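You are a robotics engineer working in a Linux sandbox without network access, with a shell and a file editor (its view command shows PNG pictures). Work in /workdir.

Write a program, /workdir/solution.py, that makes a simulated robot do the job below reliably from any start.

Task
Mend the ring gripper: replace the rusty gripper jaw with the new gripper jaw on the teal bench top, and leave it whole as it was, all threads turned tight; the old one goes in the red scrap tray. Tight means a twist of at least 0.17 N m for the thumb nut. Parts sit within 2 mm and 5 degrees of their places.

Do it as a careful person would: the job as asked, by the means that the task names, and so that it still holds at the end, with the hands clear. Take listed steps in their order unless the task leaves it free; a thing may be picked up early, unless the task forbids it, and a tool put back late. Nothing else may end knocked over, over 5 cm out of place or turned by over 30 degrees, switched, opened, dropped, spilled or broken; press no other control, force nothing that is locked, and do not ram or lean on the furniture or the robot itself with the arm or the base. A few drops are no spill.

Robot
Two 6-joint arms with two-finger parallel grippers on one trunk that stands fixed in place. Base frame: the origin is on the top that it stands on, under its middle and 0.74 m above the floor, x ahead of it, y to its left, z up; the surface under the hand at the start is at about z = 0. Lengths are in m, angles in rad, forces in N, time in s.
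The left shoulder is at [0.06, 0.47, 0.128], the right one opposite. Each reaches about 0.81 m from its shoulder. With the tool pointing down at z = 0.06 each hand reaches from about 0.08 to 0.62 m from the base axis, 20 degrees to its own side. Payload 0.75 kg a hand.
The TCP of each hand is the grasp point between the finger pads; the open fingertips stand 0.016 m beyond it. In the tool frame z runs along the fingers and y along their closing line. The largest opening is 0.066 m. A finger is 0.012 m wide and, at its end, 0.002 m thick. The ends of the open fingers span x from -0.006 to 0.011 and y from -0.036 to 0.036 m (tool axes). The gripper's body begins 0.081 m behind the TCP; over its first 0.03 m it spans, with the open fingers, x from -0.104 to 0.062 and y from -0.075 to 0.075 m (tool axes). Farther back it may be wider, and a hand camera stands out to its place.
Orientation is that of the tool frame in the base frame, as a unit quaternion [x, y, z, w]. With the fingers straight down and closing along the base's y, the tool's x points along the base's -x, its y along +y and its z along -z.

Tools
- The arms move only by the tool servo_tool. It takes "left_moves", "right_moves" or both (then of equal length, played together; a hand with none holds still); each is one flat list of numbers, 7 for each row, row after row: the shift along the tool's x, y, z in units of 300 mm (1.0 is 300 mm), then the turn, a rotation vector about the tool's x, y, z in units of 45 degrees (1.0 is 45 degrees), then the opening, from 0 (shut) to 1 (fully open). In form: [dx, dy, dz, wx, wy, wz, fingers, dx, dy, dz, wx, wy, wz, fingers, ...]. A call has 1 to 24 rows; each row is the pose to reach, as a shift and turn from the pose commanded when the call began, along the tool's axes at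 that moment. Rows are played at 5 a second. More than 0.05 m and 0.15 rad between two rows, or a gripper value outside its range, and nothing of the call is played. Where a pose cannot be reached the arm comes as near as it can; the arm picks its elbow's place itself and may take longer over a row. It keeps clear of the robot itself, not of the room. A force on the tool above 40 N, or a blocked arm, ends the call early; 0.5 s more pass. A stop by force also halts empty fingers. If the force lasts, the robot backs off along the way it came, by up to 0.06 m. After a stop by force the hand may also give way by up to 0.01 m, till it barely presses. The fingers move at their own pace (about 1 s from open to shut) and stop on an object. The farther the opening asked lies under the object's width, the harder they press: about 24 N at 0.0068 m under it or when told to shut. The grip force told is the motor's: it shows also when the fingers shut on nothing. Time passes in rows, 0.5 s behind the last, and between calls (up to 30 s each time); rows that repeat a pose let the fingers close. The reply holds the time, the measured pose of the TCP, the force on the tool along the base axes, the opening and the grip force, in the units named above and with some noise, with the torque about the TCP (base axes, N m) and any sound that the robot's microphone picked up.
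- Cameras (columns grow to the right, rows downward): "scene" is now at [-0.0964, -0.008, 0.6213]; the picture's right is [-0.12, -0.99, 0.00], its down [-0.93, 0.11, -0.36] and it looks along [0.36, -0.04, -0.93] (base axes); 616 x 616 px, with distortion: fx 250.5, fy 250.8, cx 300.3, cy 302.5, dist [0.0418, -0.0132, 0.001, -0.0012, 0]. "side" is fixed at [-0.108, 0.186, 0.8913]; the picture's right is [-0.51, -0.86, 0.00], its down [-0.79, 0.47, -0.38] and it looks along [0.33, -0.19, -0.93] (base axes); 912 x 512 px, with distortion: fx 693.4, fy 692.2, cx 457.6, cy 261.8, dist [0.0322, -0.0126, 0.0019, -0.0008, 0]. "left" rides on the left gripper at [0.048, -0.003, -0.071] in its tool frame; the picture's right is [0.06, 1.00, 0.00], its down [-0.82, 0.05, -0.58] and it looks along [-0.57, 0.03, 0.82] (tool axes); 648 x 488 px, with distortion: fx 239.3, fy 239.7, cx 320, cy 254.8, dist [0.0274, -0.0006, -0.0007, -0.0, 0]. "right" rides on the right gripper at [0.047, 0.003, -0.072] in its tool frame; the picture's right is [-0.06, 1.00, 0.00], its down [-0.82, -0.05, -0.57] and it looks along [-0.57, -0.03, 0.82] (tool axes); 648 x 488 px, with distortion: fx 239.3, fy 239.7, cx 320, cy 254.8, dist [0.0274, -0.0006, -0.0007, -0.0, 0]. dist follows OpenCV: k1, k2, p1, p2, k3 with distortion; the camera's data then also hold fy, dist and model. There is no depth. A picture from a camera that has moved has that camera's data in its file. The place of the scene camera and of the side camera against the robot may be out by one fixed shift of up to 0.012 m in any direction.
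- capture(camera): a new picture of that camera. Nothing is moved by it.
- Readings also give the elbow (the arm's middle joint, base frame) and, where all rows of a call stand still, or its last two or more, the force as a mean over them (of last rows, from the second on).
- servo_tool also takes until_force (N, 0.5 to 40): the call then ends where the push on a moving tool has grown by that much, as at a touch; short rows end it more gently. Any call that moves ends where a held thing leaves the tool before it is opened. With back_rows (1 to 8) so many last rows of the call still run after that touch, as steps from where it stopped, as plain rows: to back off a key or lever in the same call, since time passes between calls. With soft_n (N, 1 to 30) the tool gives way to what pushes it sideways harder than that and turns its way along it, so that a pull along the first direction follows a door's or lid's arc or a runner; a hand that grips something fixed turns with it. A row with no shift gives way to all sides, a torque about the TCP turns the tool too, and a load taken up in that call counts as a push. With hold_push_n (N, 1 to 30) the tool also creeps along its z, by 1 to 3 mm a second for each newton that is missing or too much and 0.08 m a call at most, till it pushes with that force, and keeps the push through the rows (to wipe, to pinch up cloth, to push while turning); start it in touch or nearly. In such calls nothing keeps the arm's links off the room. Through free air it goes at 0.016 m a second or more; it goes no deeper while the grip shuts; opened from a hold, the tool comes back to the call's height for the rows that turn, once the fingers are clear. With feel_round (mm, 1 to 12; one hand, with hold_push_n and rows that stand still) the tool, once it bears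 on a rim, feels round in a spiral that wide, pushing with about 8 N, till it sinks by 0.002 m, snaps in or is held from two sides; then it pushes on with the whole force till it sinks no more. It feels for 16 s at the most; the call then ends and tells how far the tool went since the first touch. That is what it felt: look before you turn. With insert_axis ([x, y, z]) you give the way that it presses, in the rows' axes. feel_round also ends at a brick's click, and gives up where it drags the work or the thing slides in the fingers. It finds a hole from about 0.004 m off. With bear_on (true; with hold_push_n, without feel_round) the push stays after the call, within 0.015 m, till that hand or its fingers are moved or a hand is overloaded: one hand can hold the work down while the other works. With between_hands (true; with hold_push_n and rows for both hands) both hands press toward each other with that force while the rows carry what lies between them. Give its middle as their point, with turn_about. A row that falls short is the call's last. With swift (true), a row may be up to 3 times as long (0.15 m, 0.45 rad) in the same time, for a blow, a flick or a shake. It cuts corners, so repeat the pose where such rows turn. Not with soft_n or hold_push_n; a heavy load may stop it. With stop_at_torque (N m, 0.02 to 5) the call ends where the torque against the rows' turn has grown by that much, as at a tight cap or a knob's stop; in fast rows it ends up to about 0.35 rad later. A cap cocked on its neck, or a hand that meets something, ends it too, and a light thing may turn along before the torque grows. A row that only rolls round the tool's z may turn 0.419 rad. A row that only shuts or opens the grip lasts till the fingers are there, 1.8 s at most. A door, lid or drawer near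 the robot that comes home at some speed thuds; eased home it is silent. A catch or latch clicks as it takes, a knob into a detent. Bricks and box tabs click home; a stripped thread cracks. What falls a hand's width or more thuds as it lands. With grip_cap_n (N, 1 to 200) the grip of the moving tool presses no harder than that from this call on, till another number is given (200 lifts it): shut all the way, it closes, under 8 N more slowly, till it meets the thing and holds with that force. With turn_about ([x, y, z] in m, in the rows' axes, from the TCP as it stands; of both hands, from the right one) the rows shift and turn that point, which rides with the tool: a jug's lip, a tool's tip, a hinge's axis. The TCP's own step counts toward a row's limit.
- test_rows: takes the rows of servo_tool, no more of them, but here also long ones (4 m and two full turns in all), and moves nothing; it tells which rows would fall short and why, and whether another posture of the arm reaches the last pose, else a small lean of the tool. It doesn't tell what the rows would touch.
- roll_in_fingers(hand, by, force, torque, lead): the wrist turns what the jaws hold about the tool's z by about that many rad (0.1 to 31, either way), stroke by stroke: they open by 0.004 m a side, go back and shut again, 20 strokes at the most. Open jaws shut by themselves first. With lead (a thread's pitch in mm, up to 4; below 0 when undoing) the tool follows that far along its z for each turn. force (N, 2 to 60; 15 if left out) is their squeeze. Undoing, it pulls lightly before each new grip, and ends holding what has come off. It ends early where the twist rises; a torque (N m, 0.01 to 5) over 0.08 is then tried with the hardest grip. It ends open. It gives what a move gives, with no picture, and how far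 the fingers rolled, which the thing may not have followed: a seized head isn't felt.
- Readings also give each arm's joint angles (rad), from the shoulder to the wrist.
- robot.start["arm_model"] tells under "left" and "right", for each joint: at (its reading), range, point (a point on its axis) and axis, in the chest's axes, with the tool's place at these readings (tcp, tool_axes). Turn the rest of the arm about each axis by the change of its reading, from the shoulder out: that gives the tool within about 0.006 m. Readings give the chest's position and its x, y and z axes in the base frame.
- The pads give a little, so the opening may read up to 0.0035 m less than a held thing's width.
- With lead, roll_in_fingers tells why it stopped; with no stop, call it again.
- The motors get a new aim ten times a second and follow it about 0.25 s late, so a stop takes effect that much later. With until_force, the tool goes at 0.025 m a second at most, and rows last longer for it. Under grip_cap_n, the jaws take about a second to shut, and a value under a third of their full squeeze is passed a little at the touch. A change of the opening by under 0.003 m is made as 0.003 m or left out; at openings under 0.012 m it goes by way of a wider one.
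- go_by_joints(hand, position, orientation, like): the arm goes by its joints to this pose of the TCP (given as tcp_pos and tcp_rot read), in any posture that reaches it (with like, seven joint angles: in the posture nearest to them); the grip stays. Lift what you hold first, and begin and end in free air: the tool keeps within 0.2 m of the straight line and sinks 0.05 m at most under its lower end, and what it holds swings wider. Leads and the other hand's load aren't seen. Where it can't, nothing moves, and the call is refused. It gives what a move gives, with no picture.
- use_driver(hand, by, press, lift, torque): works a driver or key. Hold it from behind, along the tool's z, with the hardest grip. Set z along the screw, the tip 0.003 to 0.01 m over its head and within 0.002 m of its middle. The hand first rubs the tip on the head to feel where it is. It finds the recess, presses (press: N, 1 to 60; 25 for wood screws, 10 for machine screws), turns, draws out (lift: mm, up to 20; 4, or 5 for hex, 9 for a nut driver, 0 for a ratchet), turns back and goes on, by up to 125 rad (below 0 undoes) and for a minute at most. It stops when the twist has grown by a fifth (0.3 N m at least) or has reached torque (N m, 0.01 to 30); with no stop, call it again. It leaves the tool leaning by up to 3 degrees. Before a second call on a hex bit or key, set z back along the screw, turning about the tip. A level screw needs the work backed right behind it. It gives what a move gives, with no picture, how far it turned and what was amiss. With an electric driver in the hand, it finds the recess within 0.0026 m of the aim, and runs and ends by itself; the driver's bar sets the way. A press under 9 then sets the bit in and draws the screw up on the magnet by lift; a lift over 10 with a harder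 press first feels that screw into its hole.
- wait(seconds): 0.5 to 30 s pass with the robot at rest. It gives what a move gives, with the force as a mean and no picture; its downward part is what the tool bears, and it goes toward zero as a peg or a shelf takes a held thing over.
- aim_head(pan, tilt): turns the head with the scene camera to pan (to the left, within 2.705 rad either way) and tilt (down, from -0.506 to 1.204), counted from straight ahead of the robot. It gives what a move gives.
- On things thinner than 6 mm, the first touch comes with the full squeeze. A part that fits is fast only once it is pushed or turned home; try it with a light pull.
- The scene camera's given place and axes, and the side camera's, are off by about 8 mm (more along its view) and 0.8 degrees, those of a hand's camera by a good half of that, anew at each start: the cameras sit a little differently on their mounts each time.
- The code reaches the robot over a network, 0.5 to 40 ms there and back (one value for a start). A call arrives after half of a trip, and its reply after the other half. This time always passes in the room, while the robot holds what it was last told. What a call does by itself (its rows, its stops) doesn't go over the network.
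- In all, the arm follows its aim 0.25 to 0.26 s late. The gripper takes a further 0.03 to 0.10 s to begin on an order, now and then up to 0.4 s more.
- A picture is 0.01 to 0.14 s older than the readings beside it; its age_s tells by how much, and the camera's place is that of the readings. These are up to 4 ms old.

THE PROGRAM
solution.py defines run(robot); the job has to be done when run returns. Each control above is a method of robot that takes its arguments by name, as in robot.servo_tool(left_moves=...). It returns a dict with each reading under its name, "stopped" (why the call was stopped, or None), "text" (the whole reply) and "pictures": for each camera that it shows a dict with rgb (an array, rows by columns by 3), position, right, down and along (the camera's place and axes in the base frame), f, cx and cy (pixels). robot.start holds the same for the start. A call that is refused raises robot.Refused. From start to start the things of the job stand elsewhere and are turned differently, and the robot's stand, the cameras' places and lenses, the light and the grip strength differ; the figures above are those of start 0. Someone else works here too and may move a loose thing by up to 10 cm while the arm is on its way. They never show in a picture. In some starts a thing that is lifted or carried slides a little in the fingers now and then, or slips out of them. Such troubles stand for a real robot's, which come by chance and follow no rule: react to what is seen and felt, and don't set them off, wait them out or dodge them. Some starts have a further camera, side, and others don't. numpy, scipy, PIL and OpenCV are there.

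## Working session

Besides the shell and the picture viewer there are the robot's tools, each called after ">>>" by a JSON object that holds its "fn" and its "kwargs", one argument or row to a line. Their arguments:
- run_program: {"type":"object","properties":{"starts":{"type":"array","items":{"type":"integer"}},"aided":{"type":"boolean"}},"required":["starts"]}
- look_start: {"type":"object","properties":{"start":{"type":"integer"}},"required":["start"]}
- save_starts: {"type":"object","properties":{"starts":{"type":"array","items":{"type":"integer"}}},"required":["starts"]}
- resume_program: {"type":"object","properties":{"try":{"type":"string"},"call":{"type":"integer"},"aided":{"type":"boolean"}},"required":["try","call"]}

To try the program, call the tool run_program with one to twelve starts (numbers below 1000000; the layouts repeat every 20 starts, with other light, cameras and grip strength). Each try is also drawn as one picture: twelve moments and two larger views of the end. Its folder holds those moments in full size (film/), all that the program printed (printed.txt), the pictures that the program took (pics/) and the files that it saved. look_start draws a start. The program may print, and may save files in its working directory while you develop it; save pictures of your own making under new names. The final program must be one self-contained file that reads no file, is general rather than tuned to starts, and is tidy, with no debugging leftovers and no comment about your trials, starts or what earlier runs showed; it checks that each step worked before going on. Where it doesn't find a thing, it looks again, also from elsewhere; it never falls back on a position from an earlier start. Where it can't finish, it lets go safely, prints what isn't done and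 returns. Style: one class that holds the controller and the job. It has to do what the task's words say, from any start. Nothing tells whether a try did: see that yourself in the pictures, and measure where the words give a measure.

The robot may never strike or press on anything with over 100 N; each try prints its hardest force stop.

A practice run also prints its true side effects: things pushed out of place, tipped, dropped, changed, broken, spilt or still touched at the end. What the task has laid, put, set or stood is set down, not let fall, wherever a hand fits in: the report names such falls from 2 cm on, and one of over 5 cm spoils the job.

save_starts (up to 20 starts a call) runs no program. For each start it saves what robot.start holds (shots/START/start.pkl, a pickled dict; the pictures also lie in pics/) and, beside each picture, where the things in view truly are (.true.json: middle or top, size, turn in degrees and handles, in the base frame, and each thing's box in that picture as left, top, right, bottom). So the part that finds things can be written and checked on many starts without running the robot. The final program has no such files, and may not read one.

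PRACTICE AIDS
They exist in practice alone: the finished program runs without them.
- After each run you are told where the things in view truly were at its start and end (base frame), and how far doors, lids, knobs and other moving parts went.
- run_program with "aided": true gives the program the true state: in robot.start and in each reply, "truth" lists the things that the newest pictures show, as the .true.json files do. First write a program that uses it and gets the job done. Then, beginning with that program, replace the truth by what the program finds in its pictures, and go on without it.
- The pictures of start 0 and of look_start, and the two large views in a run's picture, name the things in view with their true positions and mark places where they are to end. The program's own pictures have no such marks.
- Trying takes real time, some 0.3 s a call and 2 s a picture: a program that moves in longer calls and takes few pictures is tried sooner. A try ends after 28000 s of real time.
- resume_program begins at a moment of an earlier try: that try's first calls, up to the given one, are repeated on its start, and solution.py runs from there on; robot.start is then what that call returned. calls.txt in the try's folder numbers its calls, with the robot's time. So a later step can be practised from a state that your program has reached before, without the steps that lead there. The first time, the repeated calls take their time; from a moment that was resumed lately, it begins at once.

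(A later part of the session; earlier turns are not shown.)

```bash
cd /workdir && sed -n 1,400p part4.py
```

```text
class RingGripperRepair:
    """The controller of both arms and the job they do."""

    def __init__(self, robot):
        self.robot = robot
        self.arms = [self.make_arm(hand) for hand in HANDS]
        self.read(robot.start)
        for arm in self.arms:
            arm.aim = arm.angles
        self.fixture, self.scene_mount, self.bare = SAME, SAME, None
        self.furniture = MAST + [(SHOULDER, standing(*arm.points[0, :2])) for arm in self.arms]
        self.nuts = [thing(f'thumb nut {i + 1}', NUT, 'brass', standing(*stud, NUT_SEAT)) for i, stud in enumerate(STUDS)]
        self.ring = thing('guard ring', RING, 'orange', standing(0, 0, RING_SEAT))
        self.cover = thing('jaw cover', COVER, 'steel', standing(0, 0, COVER_SEAT))
        self.jaws = [thing('jaw', JAW, 'steel', standing(0, 0, JAW_SEAT, slot) @ frame((JAW_RADIUS, 0, 0))) for slot in SLOTS]
        self.rusty_jaw, self.new_jaw = None, thing('new jaw', JAW, 'steel')
        self.tray = thing('scrap tray', TRAY, 'red')
        self.things = [*self.nuts, self.ring, self.cover, *self.jaws, self.new_jaw, self.tray]

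    # ---- The job --------------------------------------------------------------------------------
    def run(self):
        steps = [('find the ring gripper', self.prepare)]
        steps += [(f'take off the {part.name}', partial(self.take_off, part)) for part in (*self.nuts, self.ring, self.cover)]
        steps += [('find the rusty jaw', self.find_rust), ('put the rusty jaw in the tray', self.scrap)]
        steps += [(f'fit the {part.name}', partial(self.fit, part)) for part in (self.new_jaw, self.cover, self.ring)]
        steps += [(f'screw on the {nut.name}', partial(self.screw_on, nut)) for nut in self.nuts]
        steps += [('check the ring gripper', self.check_whole)]
        while steps and self.attempt(*steps[0]):
            steps.pop(0)
        self.attempt('get the hands clear', self.finish)
        print('Not done: ' + '; '.join(name for name, _ in steps) if steps else 'The ring gripper is mended.')

    def attempt(self, name, step, tries=6):
        for _ in range(tries):
            try:
                self.loosen_empty_hand()
                step()
                return True
            except (Trouble, self.robot.Refused) as trouble:
                print(f'Trying to {name}: {trouble}')
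        return False

    def prepare(self):
        for self.arm in self.arms:
            self.go(self.parking())
        self.survey()
        self.arm = min(self.arms, key=lambda arm: norm(arm.points[0, :2] - self.fixture[:2, 3]))
        self.use(self.arm)

    def take_off(self, part):
        if part.kind is NUT and part.state in ('home', 'threaded'):
            self.unscrew(part)
        if part.state == 'home':
            self.fetch(part)
        if part.state == 'held':
            self.put_aside(part)
        if part.state == 'lost':
            self.find(part)

    def find_rust(self):
        for turn in (0, 90 * DEG, -90 * DEG):
            view = self.visit(self.fixture[:3, 3] + (0, 0, COVER_SEAT), turn)
            rust = tinted(view, 'rust')
            shares = [rust[covered(view, [(JAW.form, jaw.pose)]) & ~view.blind].sum() for jaw in self.jaws]
            if view.located and max(shares) > 150 + 3 * sorted(shares)[1]:
                self.rusty_jaw = self.jaws[int(np.argmax(shares))]
                self.rusty_jaw.name, self.rusty_jaw.tint = 'rusty jaw', 'rust'
                self.new_jaw.seat = self.rusty_jaw.seat
                return
        raise Trouble('no jaw looks rustier than the others')

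    def scrap(self):
        jaw, tray = self.rusty_jaw, self.tray
        if tray.state == 'lost':
            self.find(tray)
        goals = [tray.pose @ standing(x * MM, 0, TRAY_FLOOR, yaw) for x in (0, 25, -25) for yaw in np.arange(8) * TURN / 8]
        inside = lambda: (np.abs(placed(inv(tray.pose), jaw.pose[:3, 3])) < np.array([55, 40, 25]) * MM).all()
        if jaw.state == 'lost':
            self.find(jaw)
        if jaw.state == 'loose' and inside():
            return
        goal = inv(tray.pose) @ self.bring(jaw, goals)
        self.travel(lifted(tray.pose @ goal, HOVER) @ inv(jaw.held))
        self.confirm(self.look(), tray)
        self.set_down(tray.pose @ goal)
        self.confirm(self.look(), tray)
        self.leave(jaw)
        if not inside():
            raise Trouble('the rusty jaw is not in the tray')

    def fit(self, part):
        seat = self.fixture @ part.seat
        self.bring(part, [seat])
        self.insert(part, seat)
        self.set_down(seat)
        self.look()
        if part.pose[2, 3] > seat[2, 3] + 3 * MM:
            raise Trouble(f'the {part.name} sticks above its seat')
        self.leave(part)
        if not self.sits(part):
            raise Trouble(f'the {part.name} does not sit in its place')
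        part.state, part.pose = 'home', seat

    def check_whole(self):
        unsure = [*self.nuts, self.ring]
        for turn in (0, 120 * DEG, -120 * DEG):
            view = self.visit(self.fixture[:3, 3] + (0, 0, NUT_GRIP), turn)
            unsure = [part for part in unsure if not (view.located and self.follow(view, part) and self.sits(part))]
            if not unsure:
                return
        raise Trouble(f'the {unsure[0].name} is not seen in its place')

    def finish(self):
        if self.arm.load:
            self.put_aside(self.arm.load)
        self.travel(self.parking())

    def sits(self, part):
        miss = gap(part.pose, self.fixture @ part.seat)
        return norm(miss[:3]) < 2 * MM and norm(miss[3:5 if part.kind is NUT else 6]) < 4 * DEG

    # ---- Nuts -----------------------------------------------------------------------------------
    def unscrew(self, nut):
        """Turns a nut off, stroke by stroke, and ends holding it."""
        first, last = self.wrist_span(nut)
        left = THREAD - self.reach_nut(nut, first)
        for count in range(40):
            stroke, ahead = last - first, 1 * MM
            if count < 2:
                stroke, ahead = min(stroke, 0.8 * (count + 1)), 3 * MM
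            elif left > 0.6 * stroke * PITCH / TURN:
                stroke = min(stroke, left / PITCH * TURN - stroke / 2)
            self.grip_nut(nut, first, ahead)
            self.roll(stroke)
            left -= stroke / TURN * PITCH
            nut.pose = lifted(self.fixture @ nut.seat, min(THREAD - left, THREAD))
            if left < 2 * PITCH and self.comes_off(nut):
                self.lift(nut)
                return
            self.let_go(NUT.opening)
            if left < -2 * PITCH:
                break
        raise Trouble(f'the {nut.name} does not come off')

    def screw_on(self, nut):
        if nut.state != 'threaded':
            self.bring(nut, [self.fixture @ nut.seat @ standing(0, 0, 0, yaw) for yaw in np.arange(12) * TURN / 12])
        first, last = self.wrist_span(nut)
        if nut.state == 'held':
            self.start_thread(nut, first, last)
            left = THREAD - (last - first) / TURN * PITCH
        else:
            left = self.reach_nut(nut, last) - 0.6 * MM
        while left > -3 * PITCH:
            stroke = min(last - first, max(left, 0) / PITCH * TURN + 1.7)
            self.grip_nut(nut, last, 1 * MM)
            met_seat = self.roll(-stroke, stop_at_torque=SEATING_TORQUE)['stopped']
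            self.let_go(NUT.opening)
            left -= stroke / TURN * PITCH
            if (met_seat or left < -1.5 * PITCH) and self.tighten(nut):
                self.leave(nut)
                nut.state = 'threaded'
                if not self.sits(nut):
                    raise Trouble(f'the {nut.name} is tight above its seat')
                nut.state, nut.pose = 'home', self.fixture @ nut.seat
                return
        raise Trouble(f'the {nut.name} does not get tight')

    def start_thread(self, nut, first, last):
        """Sets the held nut on its stud and turns it till a light pull no longer lifts it."""
        self.insert(nut, self.upright(nut, (self.fixture @ nut.seat)[:3, 3], last))
        self.roll(first - last)
        if self.comes_off(nut):
            self.lift(nut)
            self.put_aside(nut)
            raise Trouble(f'the thread of the {nut.name} did not take')
        self.let_go(NUT.opening)
        nut.state = 'threaded'

    def tighten(self, nut):
        """Quick, short strokes that end with the fingers slipping; tells whether the nut stood up to them."""
        yaw, torques = heading(self.tool()) + 0.4, []
        for _ in range(6):
            self.grip_nut(nut, yaw, 3 * MM)
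            torques.append(self.roll(-0.4)[self.arm.hand + '_wrist_torque'][2])
            self.let_go(NUT.opening)
        return np.mean(torques[2:]) > TIGHT_TORQUE

    def wrist_span(self, nut):
        """The first and last heading of the longest turn that the hand has room for over a nut's stud."""
        place, step = np.r_[(self.fixture @ nut.seat)[:2, 3], NUT_GRIP], TURN / 36
        free = [self.access(self.arm, pointing_down(place, i * step), hand_balls(NUT.opening), nut) > MARGIN for i in range(36)]
        runs = [(len(list(itertools.takewhile(bool, np.roll(free, -i)))), i) for i in range(36)]
        length, start = max(runs)
        if length < 10:
            raise Trouble(f'there is no room to turn the {nut.name}')
        return start * step, (start + length - 1) * step

    def over_nut(self, nut, yaw, ahead):
        return pointing_down(np.r_[(self.fixture @ nut.seat)[:2, 3], NUT_GRIP], yaw) @ frame((-ahead, 0, 0))

    def reach_nut(self, nut, yaw):
        """Brings the open fingers down round a nut on its stud; returns how high it stands over its seat."""
        tool = self.over_nut(nut, yaw, 1 * MM)
        self.set_fingers(NUT.opening)
        self.travel(lifted(tool, 35 * MM))
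        if not self.follow(self.look(), nut):
            raise Trouble(f'the {nut.name} is not on its stud')
        seat = self.fixture @ nut.seat
        height = 0.0 if nut.state == 'home' else np.clip(nut.pose[2, 3] - seat[2, 3], 0, THREAD)
        nut.pose = lifted(seat, height)
        self.lower(tool)
        self.look()
        nut.state = 'threaded'
        return height

    def grip_nut(self, nut, yaw, ahead):
        arm, tool = self.arm, self.over_nut(nut, yaw, ahead)
        self.roll((angles_for(arm, tool)[5] - arm.angles[5]) * np.sign(slope_at(arm)[5, 5]))
        self.trim(tool, tolerances(0.9, 1.8, 1.2, 4))
        self.grip(nut)

    def comes_off(self, nut):
        """Pulls lightly at the gripped nut, and tells whether it follows."""
        before = self.tool()
        self.dip(self.arm.angles, -8 * MM)
        if self.tool()[2, 3] < before[2, 3] + 2 * MM:
            return False
        if nut.state != 'held':
            nut.pose = lifted(self.fixture @ nut.seat, THREAD)
            self.take(nut, before)
        return True

    # ---- Handling parts -------------------------------------------------------------------------
    def bring(self, part, goals):
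        """Gets a part into a hand that can take it to one of the goals, if need be by way of the bench."""
        for _ in range(4):
            if part.state != 'held':
                self.fetch(part, self.holds(part, goals))
            balls = hand_balls(part.kind.opening, part)
            for goal in goals if self.well_held(part) else ():
                if self.access(self.arm, goal @ inv(part.held), balls, part) > MARGIN / 2:
                    return goal
            self.put_aside(part, self.holds(part, goals))
        raise Trouble(f'no grip takes the {part.name} to its place')

    def well_held(self, part):
        misses = [gap(part.held, inv(grip)) for grip in part.kind.grips]
        if part.kind is NUT:
            return norm(misses[0][:2]) < 2 * MM and abs(misses[0][2]) < 4 * MM and norm(part.held[:2, 2]) < 4 * DEG
        return any(norm(miss[:3]) < 6 * MM and norm(miss[3:]) < 10 * DEG for miss in misses)

    def holds(self, part, poses=None):
        """The pairs of arm and grip that have room at one of these poses of a part; the best come first."""
        balls, holds = hand_balls(part.kind.opening), []
        for arm in self.arms:
            for grip in part.kind.grips:
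                spare = max(self.access(arm, pose @ grip, balls, part) for pose in poses or [part.pose])
                if spare > (MARGIN if poses else 1 * MM):
                    holds.append((min(spare, 2 * MARGIN) + MARGIN * (arm is self.arm), arm, grip))
        return [hold[1:] for hold in sorted(holds, key=lambda hold: -hold[0])]

    def fetch(self, part, wanted=()):
        """Picks a part up, by one of the wanted holds if it can."""
        if part.state == 'lost':
            self.find(part)
        holds = self.holds(part)
        holds = [hold for hold in holds if any(hold[0] is arm and hold[1] is grip for arm, grip in wanted)] or holds
        if not holds:
            raise Trouble(f'no hand gets at the {part.name}')
        arm, grip = holds[0]
        if part.kind is NUT:
            grip = min((grip for one, grip in holds[:8] if one is arm), key=lambda grip: self.effort(arm, part.pose @ grip))
        self.use(arm)
        self.set_fingers(part.kind.opening)
        self.travel(lifted(part.pose @ grip, HOVER))
        self.confirm(self.look(), part)
        if self.access(arm, part.pose @ grip, hand_balls(part.kind.opening), part) < 0:
            raise Trouble(f'the {part.name} has been moved')
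        self.lower(part.pose @ grip)
        self.confirm(self.look(), part)
        self.trim(part.pose @ grip, tolerances(0.7, 1.5, 1, 1.2))
        self.grip(part)
        self.take(part, self.tool())
        self.lift(part)

    def grip(self, part):
        self.set_fingers(0)
        if abs(self.arm.opening - part.kind.width) > 3 * MM:
            raise Trouble(f'the fingers did not shut on the {part.name}')

    def take(self, part, tool):
        self.arm.load, part.state, part.held = part, 'held', inv(tool) @ part.pose

    def lift(self, part):
        self.go(lifted(self.tool(), 25 * MM), pace=5 * MM)
        self.look()

    def put_aside(self, part, wanted=()):
        """Sets the held part down on a free piece of the bench, where one of the wanted holds has room."""
        balls, bare = hand_balls(part.kind.opening + 12 * MM, part), hand_balls(part.kind.opening)
        yaws = heading(self.tool()) + np.array([0, 1, -1, 2, -2, 3, -3, 4]) * TURN / 8
        for place, yaw in itertools.product(self.free_places(part.kind.space, [self.arm] + [arm for arm, _ in wanted[:1]]), yaws):
            goal = self.upright(part, place, yaw)
            if (not wanted or any(self.access(arm, goal @ grip, bare, part) > 2 * MARGIN for arm, grip in wanted)) \
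                    and self.access(self.arm, goal @ inv(part.held), balls, part) > 2 * MARGIN:
                self.travel(lifted(goal, HOVER) @ inv(part.held))
                self.look()
                self.set_down(goal)
                self.leave(part)
                return
        raise Trouble(f'there is no room for the {part.name} on the bench')

    def upright(self, part, place, yaw):
        """The upright pose of the held part at place in which the hand has this heading."""
        return standing(*place, yaw - heading(inv(part.held)))

    def set_down(self, goal):
        """Lowers the held part till it rests at goal."""
        self.lower(self.before_landing(goal, CLEAR + 1 * MM))
        self.land(self.arm.load.pose[2, 3] - goal[2, 3] + 2.5 * MM)

    def leave(self, part):
        """Lets go of a part, draws back and looks whether it has stayed."""
        self.let_go(part.kind.opening + 10 * MM)
        part.state = 'loose'
        self.go(lifted(self.tool(), 35 * MM), pace=12 * MM)
        self.confirm(self.look(), part)

    def insert(self, part, seat):
        """Feels the held part past the heights at which it may stick, measuring it anew before each touch."""
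        self.travel(lifted(seat, 40 * MM) @ inv(part.held))
        self.look()
        for catch in part.kind.catches:
            goal = lifted(seat, catch)
            self.lower(self.before_landing(goal, CLEAR))
            for attempt in range(16):
                bias = 0.25 * MM * np.sqrt(max(attempt - 1, 0)) * np.array([np.cos(2.4 * attempt), np.sin(2.4 * attempt), 0])
                self.line_up(frame(bias) @ goal)
                self.land(CLEAR + 3.5 * MM)
                if part.pose[2, 3] < goal[2, 3] - 1.6 * MM:
                    break
                self.dip(self.arm.angles, -CLEAR - 1 * MM)
            else:
                raise Trouble(f'the {part.name} does not go in')

    def line_up(self, goal):
        """Brings the held part to where a short landing takes it to goal."""
        part = self.arm.load
        for _ in range(3):
            self.look()
            tool, point = self.before_landing(goal, CLEAR), part.held[:3, 3]
            if self.trim(tool, part.kind.tolerance, point, tries=0):
                return
            self.trim(tool, part.kind.tolerance, point)

    def before_landing(self, goal, height):
        """The tool pose from which the shoulder alone lowers the held part by height to goal."""
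        held = self.arm.load.held
        way = slope_at(self.arm, held[:3, 3])[:, 1]
        return nudged(goal, way * height / way[2]) @ inv(held)

    # ---- Finding things -------------------------------------------------------------------------
    def survey(self):
        """Finds the ring gripper, the mast and the leaflet with the scene camera."""
        parts = self.assembly()
        for aim in (None, (0, 1.2), (0.7, 1.1), (-0.7, 1.1), (0, 0.8)):
            if aim:
                self.read(self.robot.aim_head(pan=aim[0], tilt=aim[1]))
            view = self.scene_view()
            guesses = [standing(*place[:2], 0, yaw) for place in patches(view, tinted(view, 'orange'), (15, 200), RING_SEAT)
                       for yaw in np.arange(36) * TURN / 36]
            fit = best_fit(view, parts, guesses, spread((0.01, 0.01, 0.008), np.radians((0.8, 0.8, 8))), (), 8, 6)
            if fit.share > 0.62:
                break
        else:
            raise Trouble('the ring gripper is nowhere to be seen')
        given, level = view.pose, standing(*fit.pose[:2, 3], 0, yaw_of(fit.pose))
        view.pose = level @ inv(fit.pose) @ view.pose
        centring = inv(find_mast(view))
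        view.pose, self.fixture = centring @ view.pose, centring @ level
        self.scene_mount = self.scene_mount @ inv(given) @ view.pose
        for part in self.things:
            if part.state == 'home':
                part.pose = self.fixture @ part.seat
        bench = shown(view, cv2.medianBlur(tinted(view, 'teal').astype(np.uint8), 5) > 0, BENCH_GRID)
        self.bare = cv2.distanceTransform(np.pad(bench, 1).astype(np.uint8), cv2.DIST_L2, 5)[1:-1, 1:-1] * 10 * MM
        self.discover(view, self.tray)
        leaflet = find_leaflet(view, covered(view, self.solids(), 3))
        self.furniture = self.furniture[:4] + ([] if leaflet is None else [(LEAFLET, leaflet)])

    def scene_view(self):
        view = make_view(self.robot.capture(camera='scene')['pictures']['scene'])
        view.pose = view.pose @ self.scene_mount
        return view

    def free_places(self, space, arms):
        """Places of bare bench, this wide around; first those near the ring gripper and in easy reach of the arms."""
        places = BENCH_GRID[self.bare > space]
```

```bash
cd /workdir && sed -n 401,787p part4.py
```

```text
        for form, pose in self.solids(self.arm.load):
            places = places[distance_to(form, placed(inv(pose), places * (1, 1, 0) + (0, 0, pose[2, 3]))) > space]
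        strain = np.array([np.abs(norm(places[:, :2] - arm.points[0, :2], axis=1) - np.mean(REACH)) for arm in arms])
        cost = norm(places - self.fixture[:3, 3], axis=1) + 2 * np.maximum(strain - 60 * MM, 0).sum(0)
        return [places[i] for i in np.argsort(cost) if strain[:, i].max() < np.ptp(REACH) / 2]

    def find(self, part):
        """Looks for a thing where it was last, then where the scene camera shows its colour, then all over the bench."""
        def places():
            if part.pose is not None:
                yield part.pose[:3, 3] * (1, 1, 0)
            if not self.arm.load:
                self.travel(self.parking())
            yield from self.sightings(self.scene_view(), part)[:4]
            for x, y in itertools.product((0.12, 0.3), (0.3, 0.15, 0, -0.15, -0.3)):
                yield np.array([x, y, 0])

        part.state = 'lost'
        for place in places():
            if self.viewpoint(place) and self.discover(self.visit(place), part):
                return
        raise Trouble(f'the {part.name} is nowhere to be seen')

    def viewpoint(self, place, turn=0.0):
        """An arm and a pose of its hand from which the camera sees place, or None."""
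        for arm in sorted(self.arms, key=lambda arm: arm is not self.arm)[:1 if self.arm.load else 2]:
            way, balls = place[:2] - arm.points[0, :2], hand_balls(FULL_OPENING, arm.load)
            for back, yaw in itertools.product((0.04, 0.09), np.arctan2(way[1], way[0]) + turn + np.radians([0, 45, -45, 90, -90, 180])):
                tool = raised(pointing_down(place, yaw) @ frame((back, 0, 0)), balls, max(self.level(), place[2] + HOVER))
                eye, target = placed(inv(self.fixture), [placed(tool, arm.mount[:3, 3]), place + (0, 0, 15 * MM)])
                if self.access(arm, tool, balls, None) > 3 * MARGIN and (norm(target[:2]) < 0.06 or not hidden(target[None], eye, BODY)[0]):
                    return arm, tool
        return None

    def visit(self, place, turn=0.0):
        found = self.viewpoint(place, turn)
        if not found:
            raise Trouble('no hand gets near enough for a look')
        self.use(found[0])
        self.travel(found[1])
        return self.look()

    def sightings(self, view, part):
        """Places where the view shows a patch of a thing's colour that is no other known thing."""
        alike = [(other.kind.form, other.pose) for other in self.things
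                 if other is not part and other.state != 'lost' and (other.tint == part.tint or part.tint == 'steel')]
        alike += self.furniture + [(BODY, self.fixture)] * (part.tint == 'steel')
        return patches(view, tinted(view, part.tint) & ~covered(view, alike, 4), part.kind.area, 15 * MM)

    def discover(self, view, part):
        """Fits a thing, in any way it can lie, to the patches of its colour."""
        yaw = 0 if part.pose is None else yaw_of(part.pose)
        guesses = [standing(*place[:2], 0, yaw + turn) @ rest for place in self.sightings(view, part)[:3]
                   for rest in part.kind.rests for turn in part.kind.yaws]
        doubt = spread((6 * MM, 6 * MM, 1.5 * MM), np.radians((0.7, 0.7, 8)))
        fit = best_fit(view, [(part.kind.form, SAME)], guesses, doubt, self.solids(part), 24, 8)
        return self.accept(fit, part)

    def follow(self, view, part):
        """Measures a thing that is about where it was."""
        shapes, others = [(part.kind.form, SAME)], self.solids(part)
        doubt = spread((3 * MM, 3 * MM, 2 * MM), np.radians((0.7, 0.7, 4)))
        fits = [fit_pose(view, shapes, part.pose, doubt, others), best_fit(view, shapes, [part.pose], doubt, others, 25)]
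        return self.accept(max(fits, key=merit), part)

    def accept(self, fit, part):
        if fit.share < 0.55 or fit.count < 25:
            return False
        part.pose = fit.pose
        if part.state == 'lost':
            part.state = 'loose'
        return True

    def confirm(self, view, part):
        """Makes sure that a thing is still where the hand expects it."""
        if part.state == 'home':
            if not view.located:
                raise Trouble('the ring gripper does not show in the picture')
        elif not self.follow(view, part):
            part.state = 'lost'
            self.discover(view, part)
            raise Trouble(f'the {part.name} is not where it was')

    # ---- Room -----------------------------------------------------------------------------------
    def assembly(self):
        return [(BODY, SAME)] + [(part.kind.form, part.seat) for part in self.things if part.state == 'home']

    def solids(self, without=None):
        return [(BODY, self.fixture)] + [(part.kind.form, part.pose) for part in self.things
                                         if part is not without and part.state != 'lost']

    def level(self):
        """The height at which things can be carried over all that stands on the bench."""
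        return OVERHEAD + max(placed(pose, form.corners)[:, 2].max() for form, pose in self.solids(self.arm.load))

    def access(self, arm, tool, balls, part):
        """The room that an arm keeps, from all but the part it deals with, as it comes straight down to this pose."""
        top = raised(tool, balls, self.level())
        if not REACH[0] < norm(tool[:2, 3] - arm.points[0, :2]) < REACH[1] \
                or angles_for(arm, tool, 0.1) is None or angles_for(arm, top, 0.1) is None:
            return -1.0
        at_fixture = norm(tool[:2, 3] - self.fixture[:2, 3]) < 55 * MM
        solids = self.furniture + ([] if at_fixture else self.solids(part))
        return min(room(lifted(tool, height), balls, solids) for height in np.linspace(0, top[2, 3] - tool[2, 3], 3))

    def effort(self, arm, tool):
        return abs(angles_for(arm, tool)[5] - arm.angles[5] / 2)

    def parking(self):
        return pointing_down((0.24, 0.96 * self.arm.points[0, 1], 0.29), 0)

    # ---- Readings and calibration ---------------------------------------------------------------
    def make_arm(self, hand):
        start = self.robot.start
        model = start['arm_model'][hand]
        chest, tool = frame(start['chest position']), frame(model['tcp'])
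        chest[:3, :3], tool[:3, :3] = np.transpose(start['chest axes']), np.transpose(model['tool_axes'])
        rest = frame((chest @ tool)[:3, 3], turn_of(chest @ tool))
        axes = np.array(model['axis'])[JOINTS] @ chest[:3, :3].T
        errors = np.r_[np.radians([1, 1, 1, 2.5, 2.5, 2.5]),                      # offsets of the joints,
                       np.array([8, 8, 2]) * MM, np.radians([0.2, 0.2, 1.5]),     # pose of the arm's base,
                       [0.7 * MM] * 3, [0.3 * DEG] * 3]                           # and of the camera on the hand
        return Record(hand=hand, axes=axes / norm(axes, axis=1, keepdims=True), rest_pose=rest,
                      points=placed(chest, np.array(model['point'])[JOINTS]), rest_angles=np.array(model['at'])[JOINTS],
                      limits=np.array(model['range'])[JOINTS], mount=inv(rest) @ make_view(start['pictures'][hand]).pose,
                      offsets=np.zeros(6), base=SAME, shift=SAME, doubt=np.diag(errors ** 2), lessons=[], mount_known=False,
                      sag=np.zeros(6), friction=FRICTION, grip=1.0, load=None)

    def read(self, reply):
        for arm in self.arms:
            x, y, z, w = reply[arm.hand + '_tcp_rot']
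            sine = norm((x, y, z))
            pose = frame(reply[arm.hand + '_tcp_pos'], np.array((x, y, z)) * 2 * np.arctan2(sine, w) / max(sine, 1e-9))
            encoders = np.array(reply[arm.hand + '_joint angles'])[JOINTS]
            angles = inverse(arm, pose, encoders)
            arm.angles = encoders if angles is None or np.abs(angles - encoders).max() > 0.03 else angles
            arm.opening = reply[arm.hand + '_width']
            if arm.load:
                arm.load.pose = true_tool(arm, arm.angles) @ arm.load.held
        return reply

    def tool(self):
        return true_tool(self.arm, self.arm.angles)

    def use(self, arm):
        """Makes arm the working one, parks the other, and calibrates it if that is still to do."""
        if arm is not self.arm:
            self.travel(self.parking())
            self.arm = arm
        if len(arm.lessons) < 3:
            self.calibrate()

    def calibrate(self):
        """Looks at the ring gripper from several sides, to learn how far the arm's readings are off."""
        arm, balls = self.arm, hand_balls(FULL_OPENING)
        way = self.fixture[:2, 3] - arm.points[0, :2]
        toward, way = np.arctan2(way[1], way[0]), way / norm(way)
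        self.set_fingers(FULL_OPENING)
        for back, height, turn in ((0.06, 0.19, 0), (0.02, 0.17, 65), (0.02, 0.16, -65), (0.13, 0.15, 0)):
            poses = (pointing_down(np.r_[self.fixture[:2, 3] - more * way, height if arm.lessons else 0.19], toward + turn * DEG)
                     for more in back + np.arange(0, 0.2, 0.02))
            tool = next((pose for pose in poses if self.access(arm, pose, balls, None) > 35 * MM), None)
            if tool is not None:
                self.travel(tool)
                self.look()
        if len(arm.lessons) < 3:
            raise Trouble(f'the {arm.hand} hand does not make out the ring gripper')

    def look(self):
        """A picture from the working hand; what the hand holds and how it stands to the ring gripper are measured."""
        arm = self.arm
        view = make_view(self.robot.capture(camera=arm.hand)['pictures'][arm.hand])
        if not arm.mount_known:
            self.find_mount(view)
        view.pose = self.tool() @ arm.mount
        mask_fingers(view, self.tool(), arm.opening)
        if arm.load:
            self.watch_load(view)
        view.located = arm.mount_known and self.locate(view)
        if arm.load:
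            arm.load.pose = self.tool() @ arm.load.held
        return view

    def find_mount(self, view):
        """Measures, from the outline of the open fingers, how the camera sits on the hand."""
        arm, view.pose = self.arm, SAME
        fit = fit_pose(view, [(finger_shape(arm.opening), inv(arm.mount))], SAME, spread(5 * MM, 0.5 * DEG),
                       reaches=(25, 18, 12, 8, 5, 3, 2, 2))
        if fit.share > 0.75:
            arm.mount, arm.mount_known = arm.mount @ inv(fit.pose), True

    def watch_load(self, view):
        """Measures how the held part sits in the fingers."""
        part, tool = self.arm.load, self.tool()
        shapes, others = [(part.kind.form, SAME)], self.solids(part)
        doubt = spread(np.array([1, 0.7, 2.5]) * MM, np.radians([0.7, 2.5, 1.5]), tool)
        fit = max((fit_pose(view, shapes, lifted(part.pose, -slide), doubt, others) for slide in (0, 4 * MM)), key=merit)
        if fit.share < 0.58:
            slid = [tool @ frame((0, 0, z * MM), (0, pitch * DEG, 0)) @ part.held
                    for z in range(-9, 25, 3) for pitch in (0, -8, 8, -16, 16)]
            other = best_fit(view, shapes, slid, doubt, others, 14, 8)
            fit = other if merit(other) > merit(fit) + 0.15 else fit
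        if fit.share > 0.5:
            part.pose, part.held = fit.pose, inv(tool) @ fit.pose

    def locate(self, view):
        """Corrects the pose of a hand's picture by the ring gripper in it, and learns the arm's errors from that."""
        arm, parts, centre = self.arm, self.assembly(), self.fixture[:3, 3]
        others = [(part.kind.form, part.pose) for part in self.things if part.state not in ('home', 'lost')]
        given, tool = view.pose, inv(arm.shift) @ self.tool()
        view.pose = tool @ arm.mount

        def about_fixture(point, axes=SAME):
            lever = np.eye(6)
            lever[:3, 3:] = np.cross(np.eye(3), centre - point).T
            return lever @ np.kron(np.eye(2), axes[:3, :3])

        at_tool = about_fixture(tool[:3, 3])
        effect = np.hstack([at_tool @ slope_at(arm), about_fixture(arm.base[:3, 3]), about_fixture(view.pose[:3, 3], view.pose)])
        doubt = effect @ arm.doubt @ effect.T + at_tool @ spread(0.7 * MM, 0.2 * DEG) @ at_tool.T
        starts, reaches = [self.fixture], (5, 3, 2, 2)
        if len(arm.lessons) < 3:
            starts, reaches = [], (12, 9, 6, 4, 3, 2, 2)
            for turned in (self.fixture @ standing(0, 0, 0, yaw) for yaw in np.radians([0, -5, 5])):
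                edges = visible_edges(view, parts, turned, others)
                if len(edges.points) > 30:
                    middle = edges.spots.mean(0)
                    here, there = on_level(view, [middle, middle + best_shift(view, edges, 55)[0]], 50 * MM)
                    starts.append(frame(there - here) @ turned)
        fit = max((fit_pose(view, parts, self.fixture, doubt, others, reaches, start) for start in starts), key=merit, default=None)
        if fit is None or fit.share < 0.55 or fit.count < (18 if len(arm.lessons) > 2 else 60):
            view.pose = given
            return False
        view.pose = self.fixture @ inv(fit.pose) @ view.pose
        if not arm.load and all(np.abs(arm.angles - angles).max() > 0.08 for angles in arm.lessons):
            gain = arm.doubt @ effect.T @ inv(doubt)
            change = gain @ gap(self.fixture, self.fixture @ inv(fit.pose) @ self.fixture)
            arm.doubt = arm.doubt - gain @ (doubt - fit.doubt) @ gain.T
            arm.offsets, arm.base = arm.offsets + change[:6], nudged(arm.base, change[6:12])
            arm.mount = arm.mount @ frame(change[12:15], change[15:])
            arm.lessons.append(arm.angles)
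        arm.shift = view.pose @ inv(self.tool() @ arm.mount) @ arm.shift
        return True

    # ---- Moving ---------------------------------------------------------------------------------
    def travel(self, goal):
        """Goes up, across at a height that clears the things on the bench, round what is taller, and down to goal."""
        arm = self.arm
        balls, slack = hand_balls(arm.opening, arm.load), 0 if len(arm.lessons) > 1 else 20 * MM
        if norm(gap(self.tool(), goal)[[0, 1, 3, 4, 5]] / (1, 1, 20, 20, 20)) < 6 * MM:
            return self.go(goal)
        up, over = (raised(pose, balls, self.level() + slack) for pose in (self.tool(), goal))
        if up[2, 3] > self.tool()[2, 3] + 3 * MM:
            self.go(up)
        routes = []
        for detour in ((0, 0, 0), (0.05, 0, 0), (-0.05, 0, 0), (0.1, 0, 0), (-0.08, 0, 0.04), (0, 0.08, 0), (0, -0.08, 0)):
            path = straight_path(arm, arm.angles, over)
            if path and any(detour):
                via = frame(detour) @ true_tool(arm, (path[len(path) // 2] + path[(len(path) - 1) // 2]) / 2)
                path = straight_path(arm, arm.angles, via)
                path = path and path + (straight_path(arm, path[-1], over) or [])
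            if path:
                rooms = [room(true_tool(arm, angles), balls, self.furniture) for angles in [arm.angles] + path]
                routes.append((min(rooms) - min(rooms[0], rooms[-1], 3 * MARGIN + slack), path))
                if routes[-1][0] > -2 * MM:
                    break
        spare, path = max(routes, key=lambda route: route[0], default=(-1, None))
        if spare < -15 * MM:
            raise Trouble(f'the {arm.hand} hand finds no way to {np.round(goal[:3, 3], 2)}')
        self.run_joints(path)
        if over[2, 3] > goal[2, 3] + 1 * MM:
            self.go(goal)

    def go(self, goal, pace=30 * MM):
        path = straight_path(self.arm, self.arm.angles, goal)
        if path is None:
            raise Trouble(f'the {self.arm.hand} hand cannot reach {np.round(goal[:3, 3], 2)}')
        self.run_joints(path, pace)

    def lower(self, goal):
        """Goes straight down to goal in short steps, and stops where something is in the way."""
        drop = self.tool()[2, 3] - goal[2, 3]
        for height in np.linspace(drop, 0, max(2, int(drop / (12 * MM)) + 2))[1:]:
            step = lifted(goal, height)
            self.go(step, pace=6 * MM)
            if self.tool()[2, 3] > step[2, 3] + 4.5 * MM and self.land(2 * MM):
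                self.go(lifted(self.tool(), 10 * MM))
                raise Trouble('something is in the way')

    def trim(self, goal, tolerance, point=(0, 0, 0), tries=4):
        """Brings a point of the tool within tolerance of its place at goal; tells whether it got there."""
        for attempt in range(tries + 1):
            miss = gap(self.tool() @ frame(point), goal @ frame(point))
            if (np.abs(miss) < tolerance).all():
                return True
            if attempt < tries:
                self.run_joints([self.arm.angles + fine_step(self.arm, miss, tolerance, point)])
        return False

    def dip(self, angles, depth):
        """Lowers the tool from these angles, or raises it, by the shoulder alone: the other joints stay at rest."""
        arm, shoulder = self.arm, np.eye(6)[1]
        turn = -depth / slope_at(arm)[2, 1]
        self.play([angles + arm.sag + shoulder * (turn + np.sign(turn) * arm.friction[1])])

    def land(self, most):
        """Lowers the tool gently, by so much at most; tells whether something has stopped it."""
        angles, height, lever = self.arm.angles, self.tool()[2, 3], abs(slope_at(self.arm)[2, 1])
        for depth in lever * np.arange(0.7 * GIVE, most / lever + 3 * GIVE, 0.45 * GIVE):
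            self.dip(angles, depth)
            sunk = height - self.tool()[2, 3]
            if sunk > most or depth - sunk > lever * GIVE * (1 if sunk > 0.7 * MM else 2):
                return sunk <= most
        return True

    def roll(self, angle, **options):
        """Turns the wrist anticlockwise, as seen from above."""
        arm, count = self.arm, int(np.ceil(abs(angle) / 0.401))
        step = np.eye(6)[5] * angle * np.sign(slope_at(arm)[5, 5])
        return self.play([arm.aim + step * (i + 1) / max(count, 1) for i in range(max(count, 1))], **options)

    def let_go(self, opening):
        """Takes the strain off the joints and opens the fingers."""
        arm = self.arm
        self.play([arm.angles + arm.sag])
        arm.load = None
        self.set_fingers(opening)

    def loosen_empty_hand(self):
        if self.arm.grip == 0 and not self.arm.load:
            self.let_go(max(self.arm.opening + 12 * MM, NUT.opening))

    def set_fingers(self, opening):
        grip = min(opening / FULL_OPENING, 1.0)
        if grip != self.arm.grip:
            self.arm.grip = grip
            self.play([self.arm.aim] * 2)

    def run_joints(self, path, pace=30 * MM):
        """Moves through joint angles, leading each moving joint by its friction, and learns that lead."""
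        arm, aims, way = self.arm, [], np.zeros(6)
        before, start = arm.angles, arm.aim
        for angles in path:
            way = np.where(np.abs(angles - before) > 3e-4, np.sign(angles - before), way)
            end = np.where(way == 0, start, angles + arm.sag + way * arm.friction)
            aims.append(end)
            before, start = angles, end
        far = np.abs(path[-1] - arm.angles).max() > 0.1
        self.play(aims, pace)
        short = np.clip(path[-1] - arm.angles, -0.02, 0.02) * (way != 0)
        arm.sag = arm.sag + short * (0.7 if far else 0.45)
        arm.friction = np.clip(arm.friction + way * short * (0.1 if far else 0.25), FRICTION / 2, FRICTION * 1.6)

    def play(self, aims, pace=30 * MM, **options):
        """Sends joint aims as rows of the tool's pose, which count from the aim sent last."""
        arm, rows = self.arm, []
        for start, end in zip([arm.aim] + aims, aims):
            count = 1
            if np.any((end - start)[:5]):
                marks = [forward(arm, start + (end - start) * part)[0] for part in np.linspace(0, 1, 4)]
                steps = np.array([gap(a, b) for a, b in zip(marks, marks[1:])])
                count = int(3 * max(norm(steps[:, :3], axis=1).max() / pace, norm(steps[:, 3:], axis=1).max() / 0.135)) + 1
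            rows += [start + (end - start) * (i + 1) / count for i in range(count)]
        for first in range(0, len(rows), 24):
            back, moves = inv(forward(arm, arm.aim)[0]), []
            for aim in rows[first:first + 24]:
                step = back @ forward(arm, aim)[0]
                moves += [*(step[:3, 3] / 0.3), *(turn_of(step) / (np.pi / 4)), arm.grip]
            reply = self.read(self.robot.servo_tool(**{arm.hand + '_moves': [float(x) for x in moves]}, **options))
            arm.aim = arm.angles if reply['stopped'] or 'out of reach' in reply['text'] else aim
            self.check_reply(reply)
            if reply['stopped']:
                break
        return reply

    def check_reply(self, reply):
        arm, why = self.arm, reply['stopped'] or ''
        if arm.load and ('left the tool' in why or arm.opening < arm.load.kind.width - 5 * MM):
            part, arm.load = arm.load, None
            part.state = 'lost'
            raise Trouble(f'the {part.name} slipped out of the fingers')
        if why and 'torque grew' not in why:
            raise Trouble(why)


def run(robot):
    RingGripperRepair(robot).run()
```

```bash
cd /workdir && cat devjob.py && cat g2.py
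```

```text
"""dev wrapper: trace, checkpoints, truth"""
import job, pickle, time, functools, traceback
from job import *
from dev import Log
np.set_printoptions(suppress=True,precision=1,linewidth=220)
KINDS=dict(TRAY=TRAY,RING=RING,COVER=COVER,NUT=NUT,JAW=JAW)
def g6(a,b):
    g=gap(a,b); return np.r_[g[:3]*1e3,np.degrees(g[3:])]
def fmt(a):
    if hasattr(a,'name'): return a.name
    if hasattr(a,'hand'): return a.hand
    if isinstance(a,np.ndarray) and a.shape==(4,4): return str(a[:3,3]*1e3)
    if isinstance(a,(float,np.floating)): return f'{a:.4g}'
    if isinstance(a,(bool,np.bool_,int,str)) or a is None: return str(a)
    if isinstance(a,np.ndarray) and a.shape==(3,): return str(a*1e3)
    return '.'
TRACED='prepare take_off find_rust scrap fit check_whole finish unscrew screw_on start_thread tighten wrist_span reach_nut comes_off bring fetch put_aside set_down leave insert line_up survey find visit discover follow calibrate travel land stand_up'.split()
class Dev(RingGripperRepair):
    skip_until=None; stop_at=None; depth=0
    def say(self,*a):
        self.tr.write(f'{self.robot.n:4d} {self.last["time_s"]:6.1f} '+' '*self.depth+' '.join(str(x) for x in a)+'\n');self.tr.flush()
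    def read(self,reply):
        self.last=reply
        for l in reply['text'].split('\n'):
            if l.startswith(('heard','stopped in')) or 'out of reach' in l or 'fall short' in l:
                if 'torque grew' not in l: self.say('!!',l[:170])
        return super().read(reply)
    def rel(self,pose): return g6(self.fixture,pose)
    def truth_of(self,part):
        T=self.truth or []
        names={'NUT':['thumb nut'],'RING':['guard ring'],'COVER':['jaw cover'],'TRAY':['scrap tray'],'JAW':['rusty gripper jaw'] if part.tint=='rust' else ['gripper jaw']}
        k=[k for k,v in KINDS.items() if v is part.kind][0]
        T=[t for t in T if t['name'] in names[k]]
        if not T or part.pose is None or self.centre is None: return ''
        mid=placed(inv(self.fixture)@part.pose,(part.kind.form.corners.min(0)+part.kind.form.corners.max(0))/2)
        t=min(T,key=lambda t:norm(np.array(t['centre'])-self.centre-mid))
        return f"true-est {(np.array(t['centre'])-self.centre-mid)*1e3} yaw {t['yaw']} tilt {t['tilt']}"
    def look(self):
        t0=self.tool();self.fits_seen=[]
        v=super().look()
        self.truth=self.robot.last.get('truth')
        a=self.arm;s=f'look#{self.npic} loc={v.located}'
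        if self.fits_seen: f=self.fits_seen[-1];s+=f' {f.share:.2f}/{f.count}'
        s+=f' corr {g6(t0,self.tool())}'
        if a.load:
            p=a.load;s+=f'\n{"":14}{" "*self.depth}load {self.load_fit} held {p.held[:3,3]*1e3} tilt {np.degrees(p.held[:2,2])}'
            if p.seat is not None and norm(gap(self.fixture@p.seat,p.pose)[:2])<.02: s+=f' to seat {g6(self.fixture@p.seat,p.pose)}'
            s+=' '+self.truth_of(p)
        self.say(s)
        self.robot.mark('look',dict(n=self.npic,pose=v.pose,tool=self.tool(),opening=a.opening,hand=a.hand,fixture=self.fixture,things=[(t.name,t.state,t.pose,t.seat) for t in self.things],furniture=[p for f,p in self.furniture]))
        self.npic+=1
        return v
    def watch_load(self,view):
        super().watch_load(view);f=max(self.fits_seen,key=merit);self.load_fit=f'{f.share:.2f}/{f.count}x{len(self.fits_seen)}';self.fits_seen=[]
    def accept(self,fit,part):
        before=part.pose;ok=super().accept(fit,part)
        self.say('accept',part.name,ok,f'{fit.share:.2f}/{fit.count}',g6(before,fit.pose) if before is not None and fit.pose is not None else '','at',self.rel(fit.pose) if fit.pose is not None else '',self.truth_of(part) if ok else '')
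        return ok
    def roll(self,angle,**o):
        r=super().roll(angle,**o)
        if self.arm.grip==0:
            nut=min(self.nuts,key=lambda n:norm((self.fixture@n.seat)[:2,3]-self.tool()[:2,3]))
            self.say(f'roll {angle:.2f} tq',r[self.arm.hand+'_wrist_torque'][2],'w',self.arm.opening,'stop' if r['stopped'] else '','tool',(self.tool()[:3,3]-(self.fixture@nut.seat)[:3,3])*1e3)
        return r
    def dip(self,angles,depth):
        super().dip(angles,depth);a=self.arm
        self.say(f'dip {depth*1e3:.1f} moved',g6(true_tool(a,angles),self.tool())[:3],'F',np.array(self.last[a.hand+'_contact_force']),'sag',(a.sag*1e3).round(),'fr',round(a.friction[1]*1e3))
    def attempt(self,name,step,**k):
        if self.skip_until:
            if name!=self.skip_until: return True
            self.skip_until=None
        if name==self.stop_at: raise SystemExit
        self.save(name);self.say('==',name);t=time.time();n=self.robot.n
        ok=super().attempt(name,step,**k);self.say(f'== {ok} {self.robot.n-n} calls {time.time()-t:.0f} s');return ok
    def save(self,name):
        st={k:v for k,v in vars(self).items() if k not in('robot','tr','last','skip_until','stop_at','fits_seen')}
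        kinds=[[k for k,v in KINDS.items() if v is t.kind][0] for t in self.things]
        pickle.dump((self.robot.n,st,kinds),open(f'ck_{self.robot.n}.pkl','wb'))
        open('cks.txt','a').write(f'{self.robot.n} {name}\n')
def traced(name):
    fn=getattr(RingGripperRepair,name)
    def call(self,*a,**k):
        self.say('>',name,*[fmt(x) for x in a]);self.depth+=1
        try:
            r=fn(self,*a,**k)
            if r is not None and name in('tighten','wrist_span','reach_nut','comes_off','land'): self.say('<',np.degrees(r) if name=='wrist_span' else fmt(r))
            return r
        except Exception as e:
            if not getattr(e,'said',0): self.say('TROUBLE',repr(e));e.said=1
            raise
        finally: self.depth-=1
    return call
for n in TRACED:
    if hasattr(RingGripperRepair,n): setattr(Dev,n,traced(n))
class Rob(Log):
    def __getattr__(s,name):
        f=Log.__getattr__(s,name)
        def call(**kw):
            s.last=f(**kw);return s.last
        return call
_fit=job.fit_pose
def make(robot,resume=None,stop_at=None,cls=Dev):
    j=cls.__new__(cls);j.tr=open('trace.txt','w');j.robot=R=Rob(robot);R.last=robot.start;j.last=robot.start;j.fits_seen=[];j.stop_at=stop_at
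    def fit(*a,**k):
        f=_fit(*a,**k);j.fits_seen.append(f);return f
    job.fit_pose=fit
    if resume:
        run,call=resume
        R.n,st,kinds=pickle.load(open(f'/workdir/runs/{run}/ck_{call}.pkl','rb'));vars(j).update(st);j.depth=0
        for t,k in zip(j.things,kinds): t.kind=KINDS[k]
        j.skip_until=[l.split(' ',1)[1].strip() for l in open(f'/workdir/runs/{run}/cks.txt') if l.startswith(f'{call} ')][-1]
    else:
        j.npic=0;j.truth=None;j.centre=None
        for t in robot.start.get('truth') or []:
            if t['name']=='guard ring': j.centre=np.r_[t['centre'][:2],0]
        j.__init__(R)
    return j
def go(robot,**k):
    j=make(robot,**k)
    try: j.run()
    except SystemExit: j.save(j.stop_at)
    except Exception: traceback.print_exc()
"""dev: views of a devjob run (with marks), overlays, bundle fit"""
from job import *
from dev import load
np.set_printoptions(suppress=True,precision=2,linewidth=200)
def views(run):
    out=[];last=None
    for kind,a,b,c in load('/workdir/runs/'+run):
        if kind=='capture': last=b
        elif kind=='mark' and a=='look':
            v=make_view(last['pictures'][b['hand']]);vars(v).update(b);v.truth=last.get('truth')
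            mask_fingers(v,v.tool,v.opening);out.append(v)
    return out
def crop(v,pose,centre,half=100,s=4):
    c=pixels(v,placed(pose,np.array([centre])*MM))[0]
    x0,y0=int(c[0]-half),int(c[1]-half)
    M=np.array([[s,0,-(x0-.5)*s-.5],[0,s,-(y0-.5)*s-.5]],float)
    return cv2.warpAffine(np.ascontiguousarray(v.rgb[...,::-1]),M,(2*half*s,2*half*s),flags=cv2.INTER_CUBIC),M
def tile(ims,cols,out='/workdir/v/m.png'):
    while len(ims)%cols: ims.append(np.zeros_like(ims[0]))
    cv2.imwrite(out,np.vstack([np.hstack(ims[i:i+cols]) for i in range(0,len(ims),cols)]))
def show(v,parts,pose,centre,half=100,s=4,blockers=()):
    im,M=crop(v,pose,centre,half,s)
    e=visible_edges(v,parts,pose,blockers)
    if len(e.points):
        off,found=find_edges(v,e,2)
        for u,ok in zip(e.spots@M[:,:2].T+M[:,2],found&(abs(off)<.8)): cv2.circle(im,tuple(u.round().astype(int)),2,(0,255,0) if ok else (255,0,255),-1)
    return im
def bundle(build,P,V,poses,iters=(4,3,2,1.5,1.5),free=None,blockers=None):
    keys=free or list(P)
    for reach in iters:
        A=[];B=[];form=build(P)
        ders=[]
        for k in keys:
            Q=dict(P);Q[k]+=.001;ders.append(build(Q))
        for i,(v,pose) in enumerate(zip(V,poses)):
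            eye=placed(inv(pose),v.pose[:3,3]);E=outline(form,eye)
            pts=placed(pose,E[:,:3]);sp=pixels(v,pts);ok=in_sight(v,sp)&~hidden(E[:,:3],eye,form)
            for f,w in (blockers[i] if blockers else ()):
                ok&=~hidden(placed(inv(w),pts),placed(inv(w),v.pose[:3,3]),f)
            if not ok.any() or any(len(outline(d,eye))!=len(E) for d in ders): continue
            al=pixels(v,pts+1e-4*E[:,3:6]@pose[:3,:3].T)-sp;ac=al[:,::-1]*(-1,1)/norm(al,axis=1,keepdims=True)
            e=Record(points=pts[ok],spots=sp[ok],across=ac[ok],dark=E[ok,6]);off,found=find_edges(v,e,reach)
            J=np.stack([((pixels(v,placed(pose,outline(d,eye)[:,:3]))-sp)*ac).sum(1)[ok]/.001 for d in ders],1)
            A.append(J[found]);B.append(off[found])
        A=np.vstack(A);B=np.concatenate(B);x=np.zeros(len(keys))
        for _ in range(5):
            w=1/(1+((B-A@x)/(reach/4))**2);H=A.T@(A*w[:,None])+np.eye(len(keys))*.3;x=np.linalg.solve(H,A.T@(w*B))
        for k,d in zip(keys,x): P[k]+=d
    sd=np.sqrt(np.diag(inv(H)))*.5
    print(' '.join(f'{k}={P[k]:.2f}({s:.2f})' for k,s in zip(keys,sd)),'inl',(abs(B-A@x)<.7).mean().round(2),len(B))
    return P
```

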